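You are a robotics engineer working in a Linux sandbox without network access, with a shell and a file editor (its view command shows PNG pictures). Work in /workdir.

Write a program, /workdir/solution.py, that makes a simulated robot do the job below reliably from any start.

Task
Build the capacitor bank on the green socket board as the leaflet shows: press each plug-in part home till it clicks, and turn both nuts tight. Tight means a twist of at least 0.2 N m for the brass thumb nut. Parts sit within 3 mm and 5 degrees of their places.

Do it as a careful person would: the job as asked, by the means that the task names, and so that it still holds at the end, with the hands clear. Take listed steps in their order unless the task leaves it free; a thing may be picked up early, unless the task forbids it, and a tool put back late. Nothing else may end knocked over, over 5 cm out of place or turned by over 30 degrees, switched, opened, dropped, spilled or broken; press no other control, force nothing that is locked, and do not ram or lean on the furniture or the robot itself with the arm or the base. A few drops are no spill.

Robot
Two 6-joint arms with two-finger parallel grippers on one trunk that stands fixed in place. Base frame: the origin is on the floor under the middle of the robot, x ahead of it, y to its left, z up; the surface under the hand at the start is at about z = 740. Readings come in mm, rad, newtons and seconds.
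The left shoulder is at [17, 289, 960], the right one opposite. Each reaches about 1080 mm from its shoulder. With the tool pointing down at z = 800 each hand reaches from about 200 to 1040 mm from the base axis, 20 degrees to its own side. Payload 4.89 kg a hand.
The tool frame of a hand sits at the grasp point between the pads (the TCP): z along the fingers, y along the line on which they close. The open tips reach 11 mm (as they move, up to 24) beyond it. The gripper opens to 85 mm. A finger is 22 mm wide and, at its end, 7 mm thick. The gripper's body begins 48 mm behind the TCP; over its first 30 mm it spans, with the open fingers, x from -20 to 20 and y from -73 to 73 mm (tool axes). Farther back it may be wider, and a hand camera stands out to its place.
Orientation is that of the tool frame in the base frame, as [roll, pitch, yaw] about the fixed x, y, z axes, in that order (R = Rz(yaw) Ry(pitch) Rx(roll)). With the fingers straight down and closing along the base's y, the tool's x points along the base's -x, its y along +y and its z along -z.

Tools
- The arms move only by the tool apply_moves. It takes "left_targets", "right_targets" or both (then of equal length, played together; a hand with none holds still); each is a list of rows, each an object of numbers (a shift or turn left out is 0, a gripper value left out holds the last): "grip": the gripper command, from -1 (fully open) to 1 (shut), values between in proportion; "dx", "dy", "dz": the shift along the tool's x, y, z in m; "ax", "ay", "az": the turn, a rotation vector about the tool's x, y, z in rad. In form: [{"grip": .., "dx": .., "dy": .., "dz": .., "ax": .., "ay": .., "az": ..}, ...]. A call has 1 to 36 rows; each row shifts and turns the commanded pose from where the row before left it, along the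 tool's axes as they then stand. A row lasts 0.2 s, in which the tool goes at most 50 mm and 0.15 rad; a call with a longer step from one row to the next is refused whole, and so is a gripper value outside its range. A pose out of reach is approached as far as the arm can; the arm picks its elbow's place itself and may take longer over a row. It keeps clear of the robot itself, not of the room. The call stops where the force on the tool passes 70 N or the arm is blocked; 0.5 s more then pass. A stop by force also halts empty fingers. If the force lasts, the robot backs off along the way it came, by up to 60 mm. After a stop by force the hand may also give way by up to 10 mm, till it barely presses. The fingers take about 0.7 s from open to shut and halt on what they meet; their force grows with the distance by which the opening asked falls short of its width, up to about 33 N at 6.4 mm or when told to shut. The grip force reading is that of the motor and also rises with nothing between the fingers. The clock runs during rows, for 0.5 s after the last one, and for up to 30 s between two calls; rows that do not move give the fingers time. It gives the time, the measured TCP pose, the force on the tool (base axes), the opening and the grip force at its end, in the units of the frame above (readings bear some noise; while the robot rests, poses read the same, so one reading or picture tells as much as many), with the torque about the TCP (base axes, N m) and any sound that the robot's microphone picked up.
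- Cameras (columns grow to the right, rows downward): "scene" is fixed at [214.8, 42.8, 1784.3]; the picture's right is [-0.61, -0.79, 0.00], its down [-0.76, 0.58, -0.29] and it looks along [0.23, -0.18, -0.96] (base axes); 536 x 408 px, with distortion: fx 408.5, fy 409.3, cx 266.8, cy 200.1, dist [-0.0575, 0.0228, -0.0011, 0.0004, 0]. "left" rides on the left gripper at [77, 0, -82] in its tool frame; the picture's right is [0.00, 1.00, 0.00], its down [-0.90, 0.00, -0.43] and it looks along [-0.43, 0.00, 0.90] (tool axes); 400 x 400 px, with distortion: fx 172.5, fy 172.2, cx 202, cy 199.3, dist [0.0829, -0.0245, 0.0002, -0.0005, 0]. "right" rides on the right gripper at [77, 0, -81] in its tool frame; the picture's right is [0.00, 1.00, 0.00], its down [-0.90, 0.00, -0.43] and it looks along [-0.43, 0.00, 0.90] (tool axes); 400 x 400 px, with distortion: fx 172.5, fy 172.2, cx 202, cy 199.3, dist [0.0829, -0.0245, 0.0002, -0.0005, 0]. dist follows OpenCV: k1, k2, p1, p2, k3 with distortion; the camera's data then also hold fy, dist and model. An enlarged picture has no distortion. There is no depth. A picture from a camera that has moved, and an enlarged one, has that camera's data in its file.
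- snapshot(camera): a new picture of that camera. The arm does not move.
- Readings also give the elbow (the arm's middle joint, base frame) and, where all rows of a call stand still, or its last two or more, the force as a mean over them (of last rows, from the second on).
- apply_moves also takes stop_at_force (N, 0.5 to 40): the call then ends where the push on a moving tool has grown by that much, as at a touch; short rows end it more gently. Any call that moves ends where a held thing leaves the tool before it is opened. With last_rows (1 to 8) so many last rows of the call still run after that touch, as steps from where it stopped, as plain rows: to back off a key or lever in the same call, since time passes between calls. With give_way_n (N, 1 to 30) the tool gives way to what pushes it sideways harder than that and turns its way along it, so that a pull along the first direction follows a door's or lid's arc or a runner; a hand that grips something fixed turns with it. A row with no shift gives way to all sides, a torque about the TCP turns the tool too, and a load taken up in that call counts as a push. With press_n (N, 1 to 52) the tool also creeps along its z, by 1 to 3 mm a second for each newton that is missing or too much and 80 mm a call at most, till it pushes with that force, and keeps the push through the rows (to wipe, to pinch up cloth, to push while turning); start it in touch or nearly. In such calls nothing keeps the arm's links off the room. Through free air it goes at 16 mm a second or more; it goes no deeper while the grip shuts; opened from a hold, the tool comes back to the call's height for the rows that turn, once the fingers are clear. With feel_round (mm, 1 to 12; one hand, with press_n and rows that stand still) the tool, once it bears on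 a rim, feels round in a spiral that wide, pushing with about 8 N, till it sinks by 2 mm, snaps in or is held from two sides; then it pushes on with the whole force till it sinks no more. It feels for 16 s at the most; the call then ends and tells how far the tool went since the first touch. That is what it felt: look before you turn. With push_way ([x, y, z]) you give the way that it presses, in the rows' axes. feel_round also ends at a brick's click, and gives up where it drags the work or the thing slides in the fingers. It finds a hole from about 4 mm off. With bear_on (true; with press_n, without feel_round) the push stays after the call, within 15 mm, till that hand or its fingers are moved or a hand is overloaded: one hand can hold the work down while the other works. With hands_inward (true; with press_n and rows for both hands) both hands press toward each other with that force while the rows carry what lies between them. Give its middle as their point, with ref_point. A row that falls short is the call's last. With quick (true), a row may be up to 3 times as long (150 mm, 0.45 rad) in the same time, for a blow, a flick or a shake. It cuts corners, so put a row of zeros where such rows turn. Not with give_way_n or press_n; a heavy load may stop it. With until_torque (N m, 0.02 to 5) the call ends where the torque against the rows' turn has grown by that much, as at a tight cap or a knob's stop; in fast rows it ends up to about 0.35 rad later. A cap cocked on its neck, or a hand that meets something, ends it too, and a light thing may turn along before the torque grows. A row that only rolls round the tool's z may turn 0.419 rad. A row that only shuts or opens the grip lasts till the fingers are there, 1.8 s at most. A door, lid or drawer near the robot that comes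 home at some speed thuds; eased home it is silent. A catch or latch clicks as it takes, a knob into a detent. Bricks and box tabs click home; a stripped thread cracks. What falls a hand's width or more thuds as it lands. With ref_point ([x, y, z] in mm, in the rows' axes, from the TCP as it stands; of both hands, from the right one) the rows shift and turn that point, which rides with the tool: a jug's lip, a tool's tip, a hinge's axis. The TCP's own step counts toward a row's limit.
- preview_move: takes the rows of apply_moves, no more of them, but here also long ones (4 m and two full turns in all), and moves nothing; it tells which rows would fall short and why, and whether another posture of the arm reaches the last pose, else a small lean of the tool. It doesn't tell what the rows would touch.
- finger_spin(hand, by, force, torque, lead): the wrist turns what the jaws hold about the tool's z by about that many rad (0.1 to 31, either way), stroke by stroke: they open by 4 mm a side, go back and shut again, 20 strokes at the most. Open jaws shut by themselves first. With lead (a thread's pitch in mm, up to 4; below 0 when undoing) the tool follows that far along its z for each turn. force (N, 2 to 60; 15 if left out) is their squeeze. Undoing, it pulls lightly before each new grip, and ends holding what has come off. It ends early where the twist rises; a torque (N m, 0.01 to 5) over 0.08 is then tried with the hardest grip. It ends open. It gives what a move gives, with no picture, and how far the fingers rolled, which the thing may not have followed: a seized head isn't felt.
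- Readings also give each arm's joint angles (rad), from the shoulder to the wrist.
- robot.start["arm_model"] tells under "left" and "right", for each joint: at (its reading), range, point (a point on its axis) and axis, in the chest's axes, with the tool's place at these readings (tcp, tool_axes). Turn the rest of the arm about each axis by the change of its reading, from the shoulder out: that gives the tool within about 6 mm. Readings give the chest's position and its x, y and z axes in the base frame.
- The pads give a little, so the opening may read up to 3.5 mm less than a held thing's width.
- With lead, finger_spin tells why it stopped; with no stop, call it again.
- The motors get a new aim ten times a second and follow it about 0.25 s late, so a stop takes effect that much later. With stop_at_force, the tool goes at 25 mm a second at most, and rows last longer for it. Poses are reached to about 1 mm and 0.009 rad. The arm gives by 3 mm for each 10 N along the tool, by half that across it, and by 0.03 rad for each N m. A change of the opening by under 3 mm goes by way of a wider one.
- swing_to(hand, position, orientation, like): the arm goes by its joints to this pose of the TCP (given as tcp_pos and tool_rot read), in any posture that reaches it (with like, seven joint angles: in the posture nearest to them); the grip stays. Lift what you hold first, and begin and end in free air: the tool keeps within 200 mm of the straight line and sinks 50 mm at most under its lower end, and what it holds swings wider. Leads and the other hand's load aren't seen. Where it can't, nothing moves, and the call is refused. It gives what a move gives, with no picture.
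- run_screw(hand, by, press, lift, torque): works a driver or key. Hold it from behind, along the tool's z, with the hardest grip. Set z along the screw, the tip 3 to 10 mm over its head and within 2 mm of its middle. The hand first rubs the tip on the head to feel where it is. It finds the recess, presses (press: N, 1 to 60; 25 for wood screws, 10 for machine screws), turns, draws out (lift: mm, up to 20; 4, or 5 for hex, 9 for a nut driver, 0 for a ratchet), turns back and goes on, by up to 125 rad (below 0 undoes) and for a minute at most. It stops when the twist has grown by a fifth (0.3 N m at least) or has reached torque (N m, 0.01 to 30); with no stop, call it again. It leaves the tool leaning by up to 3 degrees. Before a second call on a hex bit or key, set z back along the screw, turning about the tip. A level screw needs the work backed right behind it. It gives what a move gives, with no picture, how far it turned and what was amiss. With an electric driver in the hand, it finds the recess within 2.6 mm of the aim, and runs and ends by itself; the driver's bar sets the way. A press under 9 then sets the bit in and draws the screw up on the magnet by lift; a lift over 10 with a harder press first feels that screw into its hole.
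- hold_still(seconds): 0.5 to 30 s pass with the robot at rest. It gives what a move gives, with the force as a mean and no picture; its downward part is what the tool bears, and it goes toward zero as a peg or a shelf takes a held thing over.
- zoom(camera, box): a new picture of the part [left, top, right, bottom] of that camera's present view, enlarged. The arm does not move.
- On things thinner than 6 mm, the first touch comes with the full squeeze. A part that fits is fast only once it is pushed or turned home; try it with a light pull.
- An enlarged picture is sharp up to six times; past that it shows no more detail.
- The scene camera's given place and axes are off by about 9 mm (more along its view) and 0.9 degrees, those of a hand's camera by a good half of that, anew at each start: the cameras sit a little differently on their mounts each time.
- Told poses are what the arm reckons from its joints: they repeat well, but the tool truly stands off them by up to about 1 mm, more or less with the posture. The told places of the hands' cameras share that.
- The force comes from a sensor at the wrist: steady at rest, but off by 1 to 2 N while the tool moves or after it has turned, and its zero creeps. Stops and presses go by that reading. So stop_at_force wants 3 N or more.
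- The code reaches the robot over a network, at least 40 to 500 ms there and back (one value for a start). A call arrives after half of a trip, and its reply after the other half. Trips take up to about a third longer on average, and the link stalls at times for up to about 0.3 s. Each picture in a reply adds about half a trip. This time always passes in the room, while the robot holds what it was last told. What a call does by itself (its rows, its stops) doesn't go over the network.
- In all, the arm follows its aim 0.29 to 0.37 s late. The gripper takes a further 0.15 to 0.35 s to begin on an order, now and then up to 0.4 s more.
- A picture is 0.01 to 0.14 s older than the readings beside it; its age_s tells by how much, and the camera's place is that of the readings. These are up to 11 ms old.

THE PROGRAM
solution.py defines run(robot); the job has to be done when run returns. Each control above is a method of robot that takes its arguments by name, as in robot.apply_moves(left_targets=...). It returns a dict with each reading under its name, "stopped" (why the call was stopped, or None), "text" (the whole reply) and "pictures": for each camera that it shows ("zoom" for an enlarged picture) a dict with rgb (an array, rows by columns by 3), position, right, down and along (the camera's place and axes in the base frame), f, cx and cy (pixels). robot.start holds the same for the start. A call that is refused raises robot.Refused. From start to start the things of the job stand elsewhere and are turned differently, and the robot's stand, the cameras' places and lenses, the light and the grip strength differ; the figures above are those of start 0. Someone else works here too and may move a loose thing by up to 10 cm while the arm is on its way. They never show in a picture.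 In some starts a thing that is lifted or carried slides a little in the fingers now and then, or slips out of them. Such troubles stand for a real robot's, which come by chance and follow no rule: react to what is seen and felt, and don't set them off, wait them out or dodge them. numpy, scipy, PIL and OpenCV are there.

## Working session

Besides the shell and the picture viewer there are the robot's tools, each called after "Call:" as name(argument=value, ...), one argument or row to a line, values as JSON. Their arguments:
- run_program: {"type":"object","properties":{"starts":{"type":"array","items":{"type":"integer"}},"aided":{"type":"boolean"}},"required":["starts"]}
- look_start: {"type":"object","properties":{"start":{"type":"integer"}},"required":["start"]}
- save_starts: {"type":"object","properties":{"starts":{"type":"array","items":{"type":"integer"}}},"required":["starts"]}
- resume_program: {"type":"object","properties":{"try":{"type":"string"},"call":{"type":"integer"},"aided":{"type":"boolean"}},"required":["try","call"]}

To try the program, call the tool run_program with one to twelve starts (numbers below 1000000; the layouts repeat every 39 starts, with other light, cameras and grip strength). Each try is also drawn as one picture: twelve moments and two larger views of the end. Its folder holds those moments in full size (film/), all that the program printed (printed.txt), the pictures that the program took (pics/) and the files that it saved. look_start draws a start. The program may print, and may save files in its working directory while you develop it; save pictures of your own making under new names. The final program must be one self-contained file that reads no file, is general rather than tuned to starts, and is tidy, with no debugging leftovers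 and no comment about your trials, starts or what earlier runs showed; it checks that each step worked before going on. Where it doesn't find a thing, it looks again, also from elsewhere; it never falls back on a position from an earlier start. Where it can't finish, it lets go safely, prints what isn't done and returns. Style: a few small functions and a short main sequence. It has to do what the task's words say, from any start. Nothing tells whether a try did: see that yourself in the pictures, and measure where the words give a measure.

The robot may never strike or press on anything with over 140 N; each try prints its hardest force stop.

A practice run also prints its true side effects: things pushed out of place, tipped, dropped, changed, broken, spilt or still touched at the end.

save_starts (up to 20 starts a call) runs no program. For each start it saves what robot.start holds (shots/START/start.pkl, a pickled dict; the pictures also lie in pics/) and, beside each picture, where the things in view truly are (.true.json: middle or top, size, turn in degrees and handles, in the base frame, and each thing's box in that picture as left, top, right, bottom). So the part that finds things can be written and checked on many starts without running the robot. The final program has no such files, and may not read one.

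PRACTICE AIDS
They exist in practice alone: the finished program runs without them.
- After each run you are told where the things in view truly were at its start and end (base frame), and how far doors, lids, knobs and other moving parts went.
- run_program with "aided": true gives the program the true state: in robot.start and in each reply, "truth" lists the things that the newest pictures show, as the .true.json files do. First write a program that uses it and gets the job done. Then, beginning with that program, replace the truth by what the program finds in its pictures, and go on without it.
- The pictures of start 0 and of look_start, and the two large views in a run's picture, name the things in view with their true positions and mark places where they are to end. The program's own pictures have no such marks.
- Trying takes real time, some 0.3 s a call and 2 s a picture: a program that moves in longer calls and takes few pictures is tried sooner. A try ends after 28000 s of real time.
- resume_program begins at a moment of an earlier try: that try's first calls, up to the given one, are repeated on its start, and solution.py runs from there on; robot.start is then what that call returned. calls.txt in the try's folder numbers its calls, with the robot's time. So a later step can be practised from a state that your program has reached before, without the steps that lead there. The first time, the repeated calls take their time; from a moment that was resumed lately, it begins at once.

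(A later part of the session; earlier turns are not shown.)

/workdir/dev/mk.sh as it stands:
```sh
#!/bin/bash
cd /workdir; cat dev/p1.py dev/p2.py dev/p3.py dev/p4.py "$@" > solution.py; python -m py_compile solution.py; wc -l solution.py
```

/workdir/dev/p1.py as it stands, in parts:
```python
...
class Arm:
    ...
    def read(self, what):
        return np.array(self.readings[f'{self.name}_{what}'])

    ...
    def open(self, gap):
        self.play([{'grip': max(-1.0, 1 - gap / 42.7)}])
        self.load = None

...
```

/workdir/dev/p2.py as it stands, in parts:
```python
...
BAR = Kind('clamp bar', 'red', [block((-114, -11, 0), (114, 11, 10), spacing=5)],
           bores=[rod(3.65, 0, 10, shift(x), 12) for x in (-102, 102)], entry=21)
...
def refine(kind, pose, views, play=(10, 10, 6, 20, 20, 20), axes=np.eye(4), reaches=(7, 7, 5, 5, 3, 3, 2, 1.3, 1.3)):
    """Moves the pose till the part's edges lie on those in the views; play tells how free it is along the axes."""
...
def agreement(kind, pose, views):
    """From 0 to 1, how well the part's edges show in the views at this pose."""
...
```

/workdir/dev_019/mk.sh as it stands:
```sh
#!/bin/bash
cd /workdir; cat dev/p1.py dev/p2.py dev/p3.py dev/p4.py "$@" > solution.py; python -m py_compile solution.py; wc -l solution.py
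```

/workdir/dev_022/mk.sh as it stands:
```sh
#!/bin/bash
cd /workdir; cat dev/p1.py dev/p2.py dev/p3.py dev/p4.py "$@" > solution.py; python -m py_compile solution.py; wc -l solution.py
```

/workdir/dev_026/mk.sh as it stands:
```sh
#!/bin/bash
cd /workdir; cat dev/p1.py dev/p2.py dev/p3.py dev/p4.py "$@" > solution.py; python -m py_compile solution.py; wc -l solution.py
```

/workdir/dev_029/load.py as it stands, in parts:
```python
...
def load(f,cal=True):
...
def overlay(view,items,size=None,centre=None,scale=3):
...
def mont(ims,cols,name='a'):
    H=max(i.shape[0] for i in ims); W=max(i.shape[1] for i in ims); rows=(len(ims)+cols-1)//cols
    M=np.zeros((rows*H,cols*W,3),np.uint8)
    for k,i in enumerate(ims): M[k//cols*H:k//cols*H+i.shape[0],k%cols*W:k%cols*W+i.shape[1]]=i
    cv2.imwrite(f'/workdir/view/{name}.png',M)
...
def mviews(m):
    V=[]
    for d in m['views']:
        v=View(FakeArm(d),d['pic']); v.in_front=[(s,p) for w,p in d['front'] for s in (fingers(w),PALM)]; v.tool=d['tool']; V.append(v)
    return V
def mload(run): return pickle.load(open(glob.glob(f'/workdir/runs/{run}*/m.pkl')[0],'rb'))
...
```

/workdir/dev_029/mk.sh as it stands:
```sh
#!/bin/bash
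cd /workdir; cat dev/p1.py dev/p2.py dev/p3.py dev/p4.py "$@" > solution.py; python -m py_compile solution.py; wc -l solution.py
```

View /workdir/view/a.png

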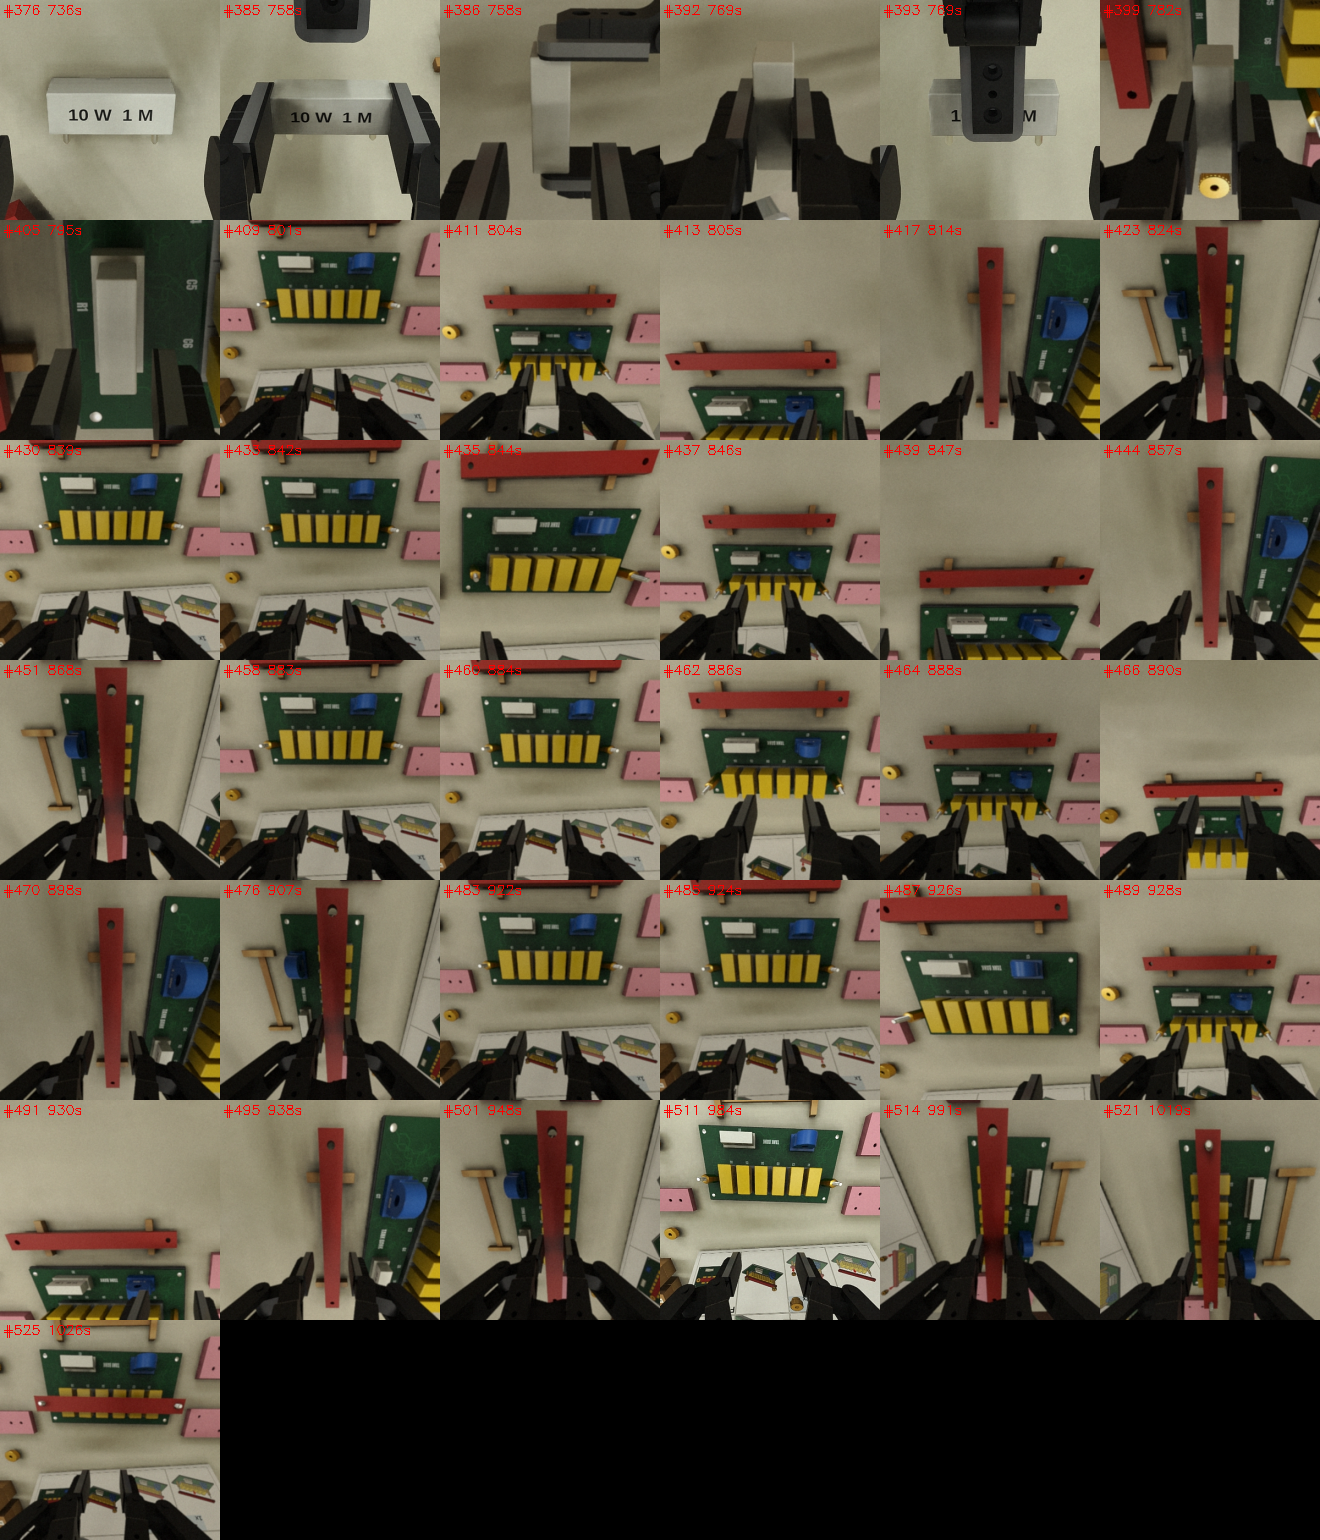

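```bash
cd /workdir; for d in runs/02[2689]_* runs/031_*; do awk -v d=${d#runs/} '/PICK/{b=($4=="clamp")} b&&/measure/{print d,$0}' $d/log.txt; done | sed 's/measure//; s/gap [0-9.]*//' | awk '{$3="";print}' | grep -v "moved \[ *-\?0\.[0-3]\? *-\?0\.[0-3]\? *-\?0\.[0-3]\? *\] -\?0\.[0-2] " | cut -c1-170; for d in runs/02[2689]_* runs/031_*; do awk '/PICK/{b=($4=="clamp")} b&&/measure/' $d/log.txt; done | wc -l
```

```text
028_start29 667  r 1 w22 lean2.8 u0.7 d-1.8 a28 moved [ 0.7 -0.1 4.8] 2.8 ag 0.92 err [ 0.1 0.2 -4.1] tilt 3.2/0
029_start195 862  r 1 w22 lean0.2 u-0.8 d2.7 a132 moved [-0.8 0. 0.3] -0.2 ag 0.95
76
```

```bash
cd /workdir; python - <<'E'
exec(open('/workdir/dev/load.py').read())
M=mload('028_start29'); m=[m for m in M if m['tag']=='measure' and m['kind']=='clamp bar'][0]; V=mviews(m); v=V[0]
un=refine(BAR,m['expected'],V,(0.5, 0.3, 0.5, 0.3, 0.4, 0.3),v.tool,(2,1.3,1,1))
print(agreement(BAR,un,V),agreement(BAR,m['pose'],V),agreement(BAR,m['expected'],V))
ims=[overlay(v,[(BAR,p)],scale=3)[:,350:850] for p in (m['expected'],un,m['pose'])]
mont([cv2.resize(i,None,fx=.8,fy=.8,interpolation=cv2.INTER_AREA) for i in ims],3)
E
```

```text
0.7791648086932371 0.9178372903061495 0.7600447225153338
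```

View /workdir/view/a.png

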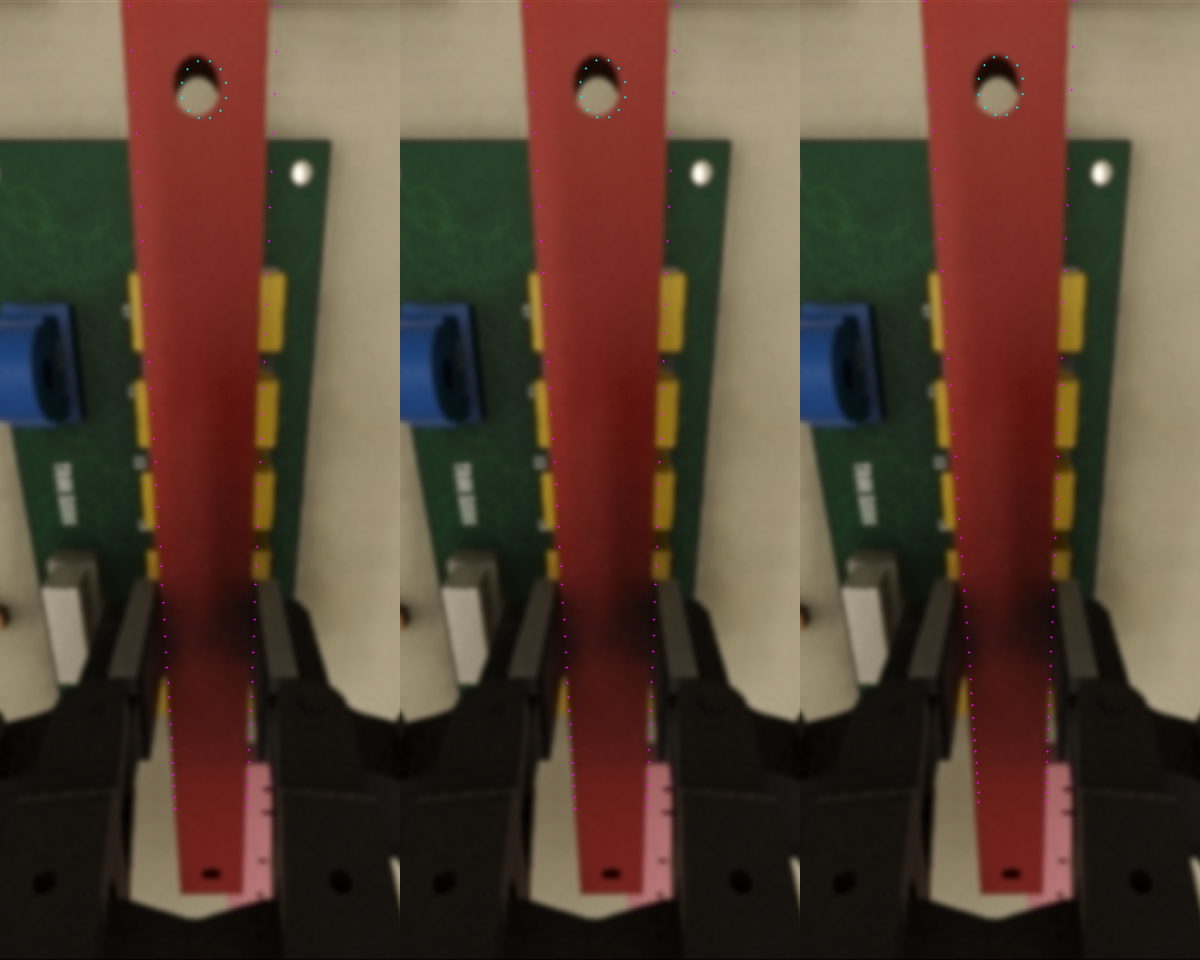

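```bash
cd /workdir && dev/mk.sh && cmp solution.py dev/final_030.py && echo same && wc -l solution.py dev/p*.py && ls runs | tail -30
```

```text
1492 solution.py
same
  1492 solution.py
   250 dev/p1.py
   610 dev/p2.py
   190 dev/p3.py
   442 dev/p4.py
     8 dev/pm.py
  2992 total
028_start38
029_start195
029_start196
029_start200
029_start201
029_start202
029_start206
029_start207
029_start208
029_start209
029_start210
029_start219
029_start231
030_start1002
030_start10083
030_start11224
030_start12367
030_start13500
030_start2117
030_start3260
030_start4389
030_start5531
030_start6674
030_start7809
030_start8946
031_start12367
031_start2117
031_start3260
031_start4389
031_start5531
```

```bash
cd /workdir && cat dev/p1.py dev/p2.py
```

```text
"""Builds the capacitor bank: six capacitors, sensor, resistor, clamp bar and two thumb nuts.

The hand cameras are calibrated on the board's holes, and the parts are found by fitting their shapes to pictures.
Each part is lifted, passed to the other hand if it has to be turned upright, made fast in its seat and checked there.
A step that goes wrong raises Trouble and is tried again from a fresh look.

Lengths are in mm, angles in degrees, and poses are 4 x 4 matrices in the robot's base frame.
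"""
import collections
import contextlib
import functools
import itertools

import cv2
import numpy as np
from scipy import ndimage
from scipy.optimize import least_squares
from scipy.spatial.transform import Rotation

TABLE = 740.0
SOCKET_TOP = TABLE + 22
FREE_AIR = TABLE + 94
inv = np.linalg.inv
norm = np.linalg.norm


class Trouble(Exception):
    """A step did not come out as it should."""


# ---------------------------------------------------------------- geometry

def frame(at=(0, 0, 0), axes=np.eye(3)):
    pose = np.eye(4)
    pose[:3, :3], pose[:3, 3] = axes, at
    return pose


def shift(x=0.0, y=0.0, z=0.0):
    return frame((x, y, z))


def turn(axis, degrees):
    return frame(axes=cv2.Rodrigues(np.eye(3)['xyz'.index(axis)] * np.radians(degrees))[0])


def nudge(step):
    """The pose made of a shift and a rotation vector in radians."""
    return frame(step[:3], cv2.Rodrigues(np.array(step[3:], float))[0])


def carry(pose, points):
    return np.asarray(points) @ pose[:3, :3].T + pose[:3, 3]


def twist(a, b):
    """The rotation vector from pose a to pose b, in the axes of a."""
    return Rotation.from_matrix(a[:3, :3].T @ b[:3, :3]).as_rotvec()


def apart(a, b):
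    """The distance and the angle between two poses."""
    return norm(a[:3, 3] - b[:3, 3]), np.degrees(norm(twist(a, b)))


def at_height(pose, z):
    return shift(z=z - pose[2, 3]) @ pose


def corners(low, high):
    return np.array(list(itertools.product(*zip(low, high))), float)


DOWN = turn('y', 180)


# ---------------------------------------------------------------- the arms

class Arm:
    """One arm with its gripper and its hand camera."""
    JOINTS = [0, 1, 3, 4, 5, 6]

    def __init__(self, robot, name, readings):
        self.robot, self.name, self.readings = robot, name, readings
        self.side = 1 if name == 'left' else -1
        self.offset, self.load = np.zeros(3), None
        model, chest = readings['arm_model'][name], readings['chest position']
        self.rest, self.limits, points, axes = (
            np.array(model[key])[self.JOINTS] for key in ('at', 'range', 'point', 'axis'))
        self.points, self.axes = points + chest, axes / norm(axes, axis=1, keepdims=True)
        self.rest_tool = frame(np.add(model['tcp'], chest),
                               Rotation.from_matrix(np.transpose(model['tool_axes'])).as_matrix())
        self.lens = picture = readings['pictures'][name]
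        camera_axes = np.c_[picture['right'], picture['down'], picture['along']]
        self.mount = inv(self.tool) @ frame(picture['position'], Rotation.from_matrix(camera_axes).as_matrix())

    def read(self, what):
        return np.array(self.readings[f'{self.name}_{what}'])

    @property
    def told(self):
        return frame(self.read('tcp_pos'), Rotation.from_euler('xyz', self.read('tool_rot')).as_matrix())

    @property
    def tool(self):
        return frame(self.offset) @ self.told

    @property
    def gap(self):
        return round(float(self.read('grip_width')))

    def forward(self, joints):
        """The tool's pose at these joint angles, with a point on each joint's axis and that axis."""
        chain, points, axes = np.eye(4), [], []
        for point, axis, angle in zip(self.points, self.axes, joints - self.rest):
            points.append(carry(chain, point))
            axes.append(chain[:3, :3] @ axis)
            swing = cv2.Rodrigues(axis * angle)[0]
            chain = chain @ frame(point - swing @ point, swing)
        return chain @ self.rest_tool, np.array(points), np.array(axes)

    def solve(self, goal):
        """The joint angles for a pose, or None where it is not comfortably in reach."""
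        joints = self.rest.copy()
        heading = self.rest_tool[:2, 0] @ goal[:2, :2]
        joints[5] -= np.arctan2(heading[1], heading[0]) * np.sign(self.axes[5] @ self.rest_tool[:3, 2])
        for _ in range(40):
            pose, points, axes = self.forward(joints)
            miss = np.r_[(goal - pose)[:3, 3] / 300, pose[:3, :3] @ twist(pose, goal)]
            if norm(miss) < 1e-3:
                joints[5] = (joints[5] + np.pi) % (2 * np.pi) - np.pi
                room = np.minimum(joints - self.limits[:, 0], self.limits[:, 1] - joints)
                fine = room.min() > 0.08 and joints[2] > 0.25 and np.sin(joints[4]) > 0.3
                return joints if fine else None
            slopes = np.r_[np.cross(axes, pose[:3, 3] - points).T / 300, axes.T]
            step = np.linalg.solve(slopes.T @ slopes + 1e-4 * np.eye(6), slopes.T @ miss)
            joints += step / max(1, np.abs(step).max() / 0.4)
        return None

    def reaches(self, *poses):
        """Whether the arm can go from each of these neighbouring poses to the next without unwinding its wrist."""
        joints = [self.solve(pose) for pose in poses]
        return all(angles is not None for angles in joints) and np.abs(np.diff(joints, axis=0)).max(initial=0) < 1.5

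    def call(self, control, **arguments):
        try:
            reply = getattr(self.robot, control)(**arguments)
        except self.robot.Refused as refusal:
            raise Trouble(f'the robot refused a call: {refusal}') from refusal
        self.readings.update(reply)
        return reply

    def play(self, rows, **options):
        for first in range(0, len(rows), 36):
            reply = self.call('apply_moves', **{self.name + '_targets': rows[first:first + 36]}, **options)
            if reply['stopped']:
                break
        return reply

    def path(self, goal, stride):
        """Poses along the straight line to the goal, turning the way that the wrist can."""
        start, now = self.tool, self.read('joint angles')[self.JOINTS]
        distance, angle = apart(start, goal)
        end = self.solve(goal)
        if end is None and angle > 20:
            raise Trouble(f'the {self.name} hand cannot reach {goal[:3, 3].round()}')
        by_joints = angle > 20 or end is not None and abs(end[5] - now[5]) > np.pi
        for count in itertools.count(int(max(distance / stride, angle / 8.4)) + 1):
            poses = [start]
            for share in np.arange(1, count) / count:
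                axes = (self.forward(now + (end - now) * share)[0] if by_joints
                        else start @ nudge(np.r_[0, 0, 0, twist(start, goal) * share]))
                poses.append(frame((start + (goal - start) * share)[:3, 3], axes[:3, :3]))
            poses.append(goal)
            if max(apart(a, b)[1] for a, b in zip(poses, poses[1:])) < 8.5:
                return poses

    def slide(self, goal, stride, **options):
        poses = self.path(goal, stride)
        steps = [np.r_[(inv(a) @ b)[:3, 3] / 1000, twist(a, b)] for a, b in zip(poses, poses[1:])]
        rows = [dict(zip(('dx', 'dy', 'dz', 'ax', 'ay', 'az'), step.tolist())) for step in steps]
        return self.play(rows + [{'dx': 0.0}], **options)

    def move(self, goal, stride=48):
        """Moves the tool straight to the goal, through free space."""
        stopped = None
        for tolerance in (0.5, 3):
            if not stopped and max(apart(self.tool, goal)) > tolerance:
                stopped = self.slide(goal, stride)['stopped'] or norm(self.read('force')) > 20 and 'it is in touch'
        if max(apart(self.tool, goal)) > 6:
            raise Trouble(f'the {self.name} hand did not get through ({stopped or "it fell short"})')

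    def feel(self, goal, force=7):
        """Moves the tool gently towards the goal and tells whether it got there without touching anything."""
        return not self.slide(goal, 5, stop_at_force=force)['stopped']

    def lift(self, idle, way_out=np.eye(4)):
        """Pulls lightly, and tells whether the part comes free; idle is the force in free air. Leaves a fast one."""
        if way_out[:3, 3].any():
            self.feel(way_out @ self.tool)
        self.slide(shift(z=10) @ self.tool, 4)
        free = (idle - self.read('force'))[2] < 4
        if not free:
            self.slide(shift(z=-10) @ self.tool, 4)
        return free

    def press(self, force, radius):
        """Pushes straight down, feeling round for a way in. Tells whether something clicked."""
        reply = self.play([{'dx': 0.0}] * 2, press_n=force, feel_round=radius, push_way=(-self.tool[2, :3]).tolist())
        return 'snap' in str(reply.get('heard'))

    def spin(self, **how):
        """Turns what lies between the fingers clockwise. Tells whether the twist rose to the torque given."""
        return 'torque' in str(self.call('finger_spin', hand=self.name, **how)['stopped'])

    def open(self, gap):
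        self.play([{'grip': max(-1.0, 1 - gap / 42.7)}])
        self.load = None

    def shut(self):
        self.play([{'grip': 1.0}])

    def holds(self, width):
        return abs(self.gap - width) <= 3

    def parts(self, tool):
        """The hand and what it carries, as (shape, pose), with the tool placed so."""
        load = [(self.load.kind.whole, tool @ inv(self.load.pose))] if self.load else []
        return [(hand(self.gap, 0), tool)] + load

    def aloft(self, tool):
        """The tool's pose raised as far as it takes to pass over the board and the parts."""
        return shift(z=max(0, FREE_AIR - min(shape.lowest(pose) for shape, pose in self.parts(tool)))) @ tool

    def eye_at(self, point, yaw=0, tilt=0):
        """The tool's pose that puts the camera at this point."""
        return frame(point) @ turn('z', yaw) @ DOWN @ turn('y', tilt) @ frame(-self.mount[:3, 3])

    def look(self, points):
        """An enlarged picture that takes in these points."""
        seen = carry(inv(self.tool @ self.mount), points)
        flat = seen[:, :2] / np.maximum(seen[:, 2:], 10)
        square = np.minimum((flat ** 2).sum(1, keepdims=True), 2)
        bend = 1 + self.lens['dist'][0] * square + self.lens['dist'][1] * square ** 2
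        size = self.lens['rgb'].shape[0]
        spots = np.clip(flat * bend * self.lens['f'] + (self.lens['cx'], self.lens['cy']), 0, size)
        side = max(np.ptp(spots, axis=0).max(), size / 6)
        corner = np.clip((spots.min(0) + spots.max(0) - side) / 2, 0, size - side)
        reply = self.call('zoom', camera=self.name, box=np.r_[corner, corner + side].tolist())
        return View(self, reply['pictures']['zoom'])


# ---------------------------------------------------------------- shapes

class Prism:
    """A convex profile drawn out along z and put in place, with points along its edges."""

    def __init__(self, profile, low, high, place=np.eye(4), spacing=3.0):
        up = np.array([0.0, 0, 1])
        ring = np.c_[profile, np.zeros(len(profile))]
        ahead = np.roll(ring, -1, axis=0)
        sides = np.cross(ahead - ring, up) / norm(ahead - ring, axis=1, keepdims=True)
        self.vertices = carry(place, np.r_[ring + low * up, ring + high * up])
        self.normals = np.r_[sides, [up, -up]] @ place[:3, :3].T
        self.reaches = (self.vertices @ self.normals.T).max(0)
        rows = []
        for a, b, side, before in zip(ring, ahead, sides, np.roll(sides, 1, axis=0)):
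            for start, end, other in ((a + low * up, b + low * up, -up), (a + high * up, b + high * up, up),
                                      (a + low * up, a + high * up, before)):
                count = max(1, round(norm(end - start) / spacing))
                rows += [(start + (end - start) * (i + 0.5) / count, (end - start) / norm(end - start), other, side)
                         for i in range(count)]
        self.edges = np.array(rows) @ place[:3, :3].T   # point, direction and the two faces' normals
        self.edges[:, 0] += place[:3, 3]

    def distance(self, points):
        """How far points lie outside at least; below zero inside."""
        return (points @ self.normals.T - self.reaches).max(-1)


def block(low, high, place=np.eye(4), spacing=3.0):
    return Prism(corners(low[:2], high[:2])[[0, 2, 3, 1]], low[2], high[2], place, spacing)


def rod(radius, low, high, place=np.eye(4), facets=24, spacing=3.0):
    angles = np.arange(facets) * 2 * np.pi / facets
    return Prism(radius * np.c_[np.cos(angles), np.sin(angles)], low, high, place, spacing)


class Shape:
    """A thing made of prisms."""

    def __init__(self, bodies):
        self.bodies = bodies
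        self.vertices = np.concatenate([body.vertices for body in bodies])
        self.skin = np.concatenate([self.vertices] + [body.edges[:, 0] for body in bodies])
        self.middle = (self.vertices.min(0) + self.vertices.max(0)) / 2
        self.size = np.ptp(self.vertices, axis=0)

    def distance(self, points):
        return np.min([body.distance(points) for body in self.bodies], axis=0)

    def centre(self, pose):
        return carry(pose, self.middle)

    def lowest(self, pose):
        return carry(pose, self.vertices)[:, 2].min()

    def clearance(self, pose, things):
        """The least gap between this shape and the things, given as (shape, pose)."""
        least = 30.0
        for other, place in things:
            between = inv(place) @ pose
            for a, b, into_a in ((other, self, between), (self, other, inv(between))):
                points = carry(into_a, b.skin)
                points = points[(np.abs(points - a.middle) < a.size / 2 + max(least, 0)).all(1)]
                if len(points):
                    least = min(least, a.distance(points).min())
        return least


def lettering(lines, half_thickness):
    """Points on both broad faces of a part, and how much ink its label has at each."""
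    half, top = max(line[1] for line in lines) + 1, max(line[3] for line in lines) + 1
    low = min(line[2] for line in lines) - 1
    x, z = np.meshgrid(np.arange(-half, half, 0.5), np.arange(low, top, 0.5))
    ink = np.zeros(x.shape, np.float32)
    for text, half_width, foot, head in lines:
        paper = cv2.putText(np.zeros((90, 700), np.uint8), text, (10, 70), cv2.FONT_HERSHEY_SIMPLEX, 2, 255, 7)
        left, upper, width, height = cv2.boundingRect(paper)
        spots = np.dstack([left + (x / half_width + 1) * width / 2, upper + (head - z) / (head - foot) * height])
        ink += cv2.remap(cv2.GaussianBlur(paper, (0, 0), 4), spots.astype(np.float32), None, cv2.INTER_LINEAR)
    front = np.c_[x.ravel(), np.full(x.size, -half_thickness), z.ravel()]
    return (front, front * (-1, -1, 1)), ink.ravel()


class Kind(Shape):
    """A sort of part. Its frame sits in the middle of its underside: x along its width, z up."""

    def __init__(self, name, colour, bodies, bores=(), pin_x=None, label=None, spin=180, entry=9, rounding=0.8):
< truncated lines 341-591 >
...ther, axis=2) / (7 + 0.04 * norm(one + other, axis=2))
    if colour:
        within, beyond = (view.sample(view.mask(colour), line) for line in (inner, outer))
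        strength *= np.where(outline[:, None], ramp(within, 0, 0.6) * (1 - 0.5 * ramp(beyond, 0.7, 1)),
                             ramp(np.maximum(within, beyond), 0, 0.6))
    return strength


def refine(kind, pose, views, play=(10, 10, 6, 20, 20, 20), axes=np.eye(4), reaches=(7, 7, 5, 5, 3, 3, 2, 1.3, 1.3)):
    """Moves the pose till the part's edges lie on those in the views; play tells how free it is along the axes."""
    stiffness = np.diag(1 / np.r_[play[:3], np.radians(play[3:])] ** 2)
    gone = np.zeros(6)
    for reach in reaches:
        pivot = frame(kind.centre(pose), axes[:3, :3])
        slopes, misses, trusts = [], [], []
        for view in views:
            points, across, weights, outline = visible_edges(kind, pose, view)
            pixel = view.pixel(pivot[:3, 3])
            offsets = np.linspace(-1, 1, 25) * max(reach, 2 * pixel)
            strength = np.nan_to_num(edge_strength(view, kind.shade, points, across, outline, offsets,
                                                   max(1.3 * pixel, 0.4, reach / 8)))
            best = (np.sqrt(strength) * np.exp(-0.35 * np.linspace(-1, 1, 25) ** 2)).argmax(1)
            local = across @ pivot[:3, :3]
            slopes.append(np.c_[local, np.cross(carry(inv(pivot), points), local)])
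            misses.append(offsets[best])
            trusts.append(weights * ramp(strength[np.arange(len(best)), best], 0.25, 1.2))
        slopes, misses, trusts = (np.concatenate(parts) for parts in (slopes, misses, trusts))
        step = np.zeros(6)
        for scale in (reach, reach / 3, reach / 4):
            weighted = slopes.T * trusts / (1 + ((misses - slopes @ step) / scale) ** 2) / 4
            step = np.linalg.solve(weighted @ slopes + stiffness, weighted @ misses - stiffness @ gone)
        gone += step
        pose = pivot @ nudge(step) @ inv(pivot) @ pose
    return pose


def agreement(kind, pose, views):
    """From 0 to 1, how well the part's edges show in the views at this pose."""
    shares = []
    for view in views:
        points, across, weights, outline = visible_edges(kind, pose, view)
        pixel = view.pixel(kind.centre(pose))
        offsets = np.array([-1, 0, 1, -4, 4]) * max(0.2 + 0.5 * pixel, 0.5)
        strength = edge_strength(view, kind.shade, points, across, outline, offsets, max(1.3 * pixel, 0.4))
        strength = strength[:, :3].max(1) - 0.6 * strength[:, 3:].min(1)
        seen = np.isfinite(strength)
        if seen.mean() > 0.6:
            shares.append(np.average(ramp(strength[seen], 0.2, 0.9), weights=weights[seen]))
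    return np.mean(shares) if shares else 0.0


def pin_evidence(kind, pose, views):
    """How clearly the pins and the label show where this pose has them."""
    evidence = 0.0
    for view in views:
        eye = carry(inv(pose), view.camera[:3, 3])
        for pin in kind.pins:
            points = pin.vertices.mean(0) + np.outer((-2.5, -1, 0.5, 2), (0, 0, 1))
            rays = (eye - points) / norm(eye - points, axis=1, keepdims=True)
            free = kind.distance(points + rays * np.arange(2, 40, 3)[:, None, None]).min(0) > 0.5
            across = np.cross((0, 0, 1), rays)
            across = across / norm(across, axis=1, keepdims=True) @ pose[:3, :3].T
            strength = np.nan_to_num(edge_strength(view, None, carry(pose, points), across, None,
                                                   np.linspace(-2.5, 2.5, 11), 0.8))
            both_sides = np.minimum(strength[:, :5].max(1), strength[:, 6:].max(1))
            evidence += np.mean(free * (ramp(both_sides, 0.3, 1.2) - 0.35)) / 2
        if kind.label and abs(eye[1]) > 0.4 * norm(eye):
            faces, ink = kind.label
            shade = view.sample(view.rgb, carry(pose, faces[int(eye[1] > 0)]))[:, 0]
            if np.isfinite(shade).all() and shade.std() > 0:
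                evidence += np.corrcoef(-shade, ink)[0, 1] - 0.2
    return evidence / len(views)


def merit(kind, pose, views):
    """Ranks the poses of a part: they must match the views and must not reach into the table."""
    sunk = TABLE - kind.whole.lowest(pose)
    upright = pose[2, 2] * (-0.04 if kind is NUT else 0.02)   # a nut on its head passes for an upright one
    return likeness(kind, pose, views) + 0.25 * pin_evidence(kind, pose, views) + upright - 0.05 * max(sunk - 1.5, 0)


def flips(kind, pose):
    return [pose, kind.spun(pose, turn('y', 180))] if kind.pins and len(kind.bodies) == 1 else [pose]


def levelled(kind, pose):
    """The pose turned about the part's middle till its lowest face is level."""
    upright = pose[:3, np.abs(pose[2, :3]).argmax()]
    axis = np.cross(upright, (0, 0, np.sign(upright[2])))
    pivot = frame(kind.centre(pose))
    return pivot @ nudge(np.r_[0, 0, 0, axis / np.sinc(np.arcsin(norm(axis)) / np.pi)]) @ inv(pivot) @ pose


def settle(kind, pose, views):
    """Polishes a fit, and takes the part as level where that matches the views as well."""
    pose = refine(kind, pose, views, reaches=(3, 2, 2, 2, 1.3, 1.3, 1.3))
    level = refine(kind, levelled(kind, pose), views, (3, 3, 3, 0.01, 0.01, 5), reaches=(3, 2, 2, 1.3, 1.3))
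    as_good = agreement(kind, level, views) > agreement(kind, pose, views) - 0.04
    return level if as_good or apart(level, pose)[1] < 9 else pose


def likeness(kind, pose, views):
    """From 0 to 1, how surely the views show such a part there. A flat nut must show its dark bore."""
    inside = carry(pose, kind.middle + (kind.skin - kind.middle) * np.array([0.5, 0.8])[:, None, None])
    fills = np.array([view.sample(view.mask(kind.colour), inside) for view in views])
    fill = np.nansum(fills) / max(np.isfinite(fills).sum(), 1)
    score = agreement(kind, pose, views) * ramp(fill, 0, 0.35 if kind.colour == 'white' else 0.85)
    if kind is NUT and abs(pose[2, 2]) > 0.3:
        face = 18 if pose[2, 2] > 0 else 0
        points = carry(pose, [(0, 0, face), (7, 0, face), (-7, 0, face), (0, 7, face), (0, -7, face)])
        shades = np.array([view.sample(view.rgb, points)[:, 0] for view in views])
        score *= 0.7 + 0.3 * np.nan_to_num(ramp(shades[:, 0] / shades[:, 1:].min(1), 0.9, 0.6)).max()
    return score


def fit_in_fingers(kind, expected, tool, views):
    """The pose of a held part: the expected one, unless the views show that it has slid between the pads."""
    pivot = frame(kind.centre(expected), tool[:3, :3])
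    angles = (0, -4, 4) if kind is BAR else (0, -20, 20, -45, 45, -70, 70)

    def fit(x, z, angle, play, reaches):
        seed = pivot @ shift(x, 0, z) @ turn('y', angle) @ inv(pivot) @ expected
        return refine(kind, seed, views, play, tool, reaches)

    def worth(pose):
        slide = norm(kind.centre(pose) - pivot[:3, 3]) + apart(pose, expected)[1]
        return agreement(kind, pose, views) + 0.04 * (pose is unmoved) - min(slide / 150, 0.16)

    unmoved = fit(0, 0, 0, (0.5, 0.3, 0.5, 0.3, 0.4, 0.3), (2, 1.3, 1, 1))
    near = [fit(x, z, 0, (2, 0.3, 2, 0.3, 1.5, 0.3), (3, 2, 2, 1.3, 1, 1))
            for x, z in ((0, 0), (3, 0), (-3, 0), (0, 3), (0, 7))]
    far = [fit(x, z, angle, (8, 0.3, 8, 0.5, 20, 0.5), (5, 4, 3, 3, 2, 2, 1.3, 1, 1, 1))
           for x, z, angle in itertools.product((0, -7, 7), (0, 7), angles)]
    return max([unmoved] + near + far, key=worth)


def within(points, things, margin=2):
    return np.any([shape.distance(carry(inv(pose), points)) < margin for shape, pose in things], axis=0)


def ground(point, things):
    """How far above the table something rests that lies on these things at this point."""
    heights = np.arange(0, 66)
    return (heights * within(np.r_[point[:2], TABLE] + np.outer(heights, (0, 0, 1)), things, 0.5)).max()


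def find_parts(kind, views, low, high, things):
    """The parts of this kind on a stretch of the table, apart from the things known already."""
    margin = kind.size.max() / 2 + 16
    plan = Plan(views, kind.colour, low - margin, high + margin, TABLE + 16, things)
    tilts = [turn('x', a) for a in ((0, 90) if kind is BAR else (0, 55, 90, 125, 180))]
    tilts += [] if kind in (BAR, NUT) else [turn('y', 90)]
    yaws = np.arange(0, 180, 3) if kind is BAR else np.arange(0, 360, 15)
    matches = [plan.match(carry(tilt, kind.vertices - kind.middle), yaws) for tilt in tilts]
    overall = np.max([scores for scores, _ in matches], axis=0)
    inside = ((plan.points[..., :2] > low) & (plan.points[..., :2] < high)).all(2)
    peaks = np.argwhere((overall == ndimage.maximum_filter(overall, 9)) & (overall > 0.3) & inside)
    peaks = [(i, j) for i, j in peaks if not within(plan.points[i, j], [t for t in things if t[0] is not BOARD])]
    found = []
    for i, j in sorted(peaks, key=lambda cell: -overall[cell])[:16]:
        near = [view for view in views if np.isfinite(view.sample(view.rgb, plan.points[i, j][None])).all()] or views
        window = np.s_[max(i - 3, 0):i + 4, max(j - 3, 0):j + 4]
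        poses, raised = [], shift(z=ground(plan.points[i, j], things))
        for tilt, (scores, turns) in zip(tilts, matches):
            cell = np.unravel_index(scores[window].argmax(), scores[window].shape)
            for flip in (0,) if kind is BAR else (0, 180):
                seed = kind.resting(turn('z', turns[window][cell] + flip) @ tilt, *plan.points[window][cell][:2])
                poses += flips(kind, refine(kind, raised @ seed, near))
            if kind is NUT:
                poses.append(refine(kind, raised @ seed, near, (10, 10, 0.3, 0.3, 0.3, 20)))
        pose = settle(kind, max(poses, key=lambda pose: merit(kind, pose, near)), near)
        found.append(Part(kind, pose, likeness(kind, pose, near)))
    distinct = []
    for part in sorted(found, key=lambda part: -part.score):
        if part.score > 0.5 and not within(part.centre, things + [other.thing for other in distinct]):
            distinct.append(part)
    return distinct


# ---------------------------------------------------------------- the board and the cameras

def match_holes(view, board, doubt):
    """Which of the board's holes the view shows, and where; they may lie off by the doubt."""
    pixel = view.pixel(board[:3, 3])
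    expected, spots = view.project(carry(board, HOLES)), view.dark_spots(1.7 / pixel)
    basis = np.c_[expected, np.ones(len(HOLES))]
    slides = (spots[:, None] - expected).reshape(-1, 2)
    best, most = (np.zeros(0, int), np.zeros((0, 2))), 10
    for slide in slides[norm(slides, axis=1) * pixel < doubt]:
        moved = expected + slide
        for tolerance in (8, 5, 3, 2):
            gaps = norm(moved[:, None] - spots, axis=2) * pixel
            which = np.flatnonzero(gaps.min(1) < min(tolerance, doubt))
            where = spots[gaps.argmin(1)[which]]
            if len(which) > 5:
                moved = basis @ np.linalg.lstsq(basis[which], where, rcond=None)[0]
        worth = ramp(gaps.min(1), 3, 0).sum()
        if worth > most:
            best, most = (which, where), worth
    return best


def calibrate(arms, views, board):
    """Fits the board's pose, both cameras' mounts and the offset between the arms to the holes seen."""
    mounts = [arm.mount for arm in arms]
    spread = np.r_[50, 50, 1, 5, ([7] * 3 + [0.012] * 3) * 2, [0.7] * 3]

    def adopt(values):
        for arm, mount, change in zip(arms, mounts, (values[4:10], values[10:16])):
            arm.mount, arm.offset = mount @ nudge(change), values[16:] * arm.side / 2
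        return frame(values[:3]) @ board @ turn('z', values[3])

    def misses(values):
        holes = carry(adopt(values), HOLES)
        return np.concatenate([(view.project(holes[which]) - spots).ravel() * view.pixel(board[:3, 3]) / 0.7
                               for view, (which, spots) in zip(views, sightings)] + [values / spread])

    values = np.zeros(len(spread))
    for doubt in (30, 5, 2):
        sightings = [match_holes(view, adopt(values), doubt) for view in views]
        values = least_squares(misses, values, x_scale=spread, loss='soft_l1').x
    useful = [view.arm for view, (which, _) in zip(views, sightings) if len(which)]
    if min(map(useful.count, arms)) < 4 or np.abs(values / spread).max() > 5 or misses(values).std() > 0.7:
        adopt(np.zeros(len(spread)))
        raise Trouble('the holes of the board do not show clearly')
    return adopt(values)


def learn_table_tint(arm, views):
    """Notes the colour that the table in front of the robot has in this arm's camera."""
    x, y = np.meshgrid(np.arange(320, 560, 4), np.arange(-50, 250, 4) * arm.side)
    points = np.dstack([x, y, np.full(x.shape, TABLE)])
    tints = np.concatenate([view.sample(view.tints, points) for view in views if view.arm is arm])
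    arm.table_tint = np.nanmedian(tints, axis=(0, 1))[:2]


def find_plate(views, low, high):
    """The pose of the board from its green plate, and how well that shows."""
    rough, _ = Plan(views, 'green', low, high, TABLE + 10).best(60, 120, np.arange(-40, 41, 2), 10)
    pose = refine(PLATE, at_height(rough, SOCKET_TOP), views, (10, 10, 0.01, 0.01, 0.01, 5))
    return pose, agreement(PLATE, pose, views)


def find_leaflet(views, board):
    """The pose of the leaflet's foot, from the lines printed between its panels."""
    up, across = np.arange(14, 140, 14), np.arange(-190, 200, 20)
    lines = np.array([(0, y, z) for y in np.arange(-202, 203, 101) for z in up]
                     + [(0, y, z) for y in across for z in (0, 8, 145)])
    lines = carry(turn('y', 27), lines)
    ridges = []
    for view in views:
        grey = view.rgb.mean(2)
        depth = 1 - grey / np.maximum(cv2.morphologyEx(grey, cv2.MORPH_CLOSE, np.ones((7, 7))), 30)
        paper = ramp(ndimage.grey_opening(grey, 3) / np.percentile(grey, 80), 0.4, 0.6)
        ridges.append((ramp(depth, 0.02, 0.1) * paper).astype(np.float32))
    best = np.array([150.0, 0, 0])
    for steps, counts in (((4, 4, 1.5), (16, 28, 7)), ((1, 1, 0.4), (9, 4, 4))):
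        grid = best + steps * (np.indices(2 * np.array(counts) + 1).reshape(3, -1).T - counts)
        turned = {yaw: carry(turn('z', yaw), lines) for yaw in set(grid[:, 2])}
        points = np.array([turned[yaw] + (x, y, 0) for x, y, yaw in grid]) + (*board[:2, 3], TABLE)
        total, count = 0, 0
        for view, ridge in zip(views, ridges):
            size = int(1.2 * steps[0] / view.pixel(board[:3, 3])) | 1
            values = view.sample(cv2.dilate(ridge, np.ones((size, size))) - cv2.blur(ridge, (31, 31)), points)
            total, count = total + np.nansum(values, 1), count + np.isfinite(values).sum(1)
        scores = total / (count + 60)
        best = grid[scores.argmax()]
    if scores.max() < 0.11:
        raise Trouble('the leaflet does not show clearly')
    return shift(*board[:2, 3] + best[:2], TABLE) @ turn('z', best[2])
```

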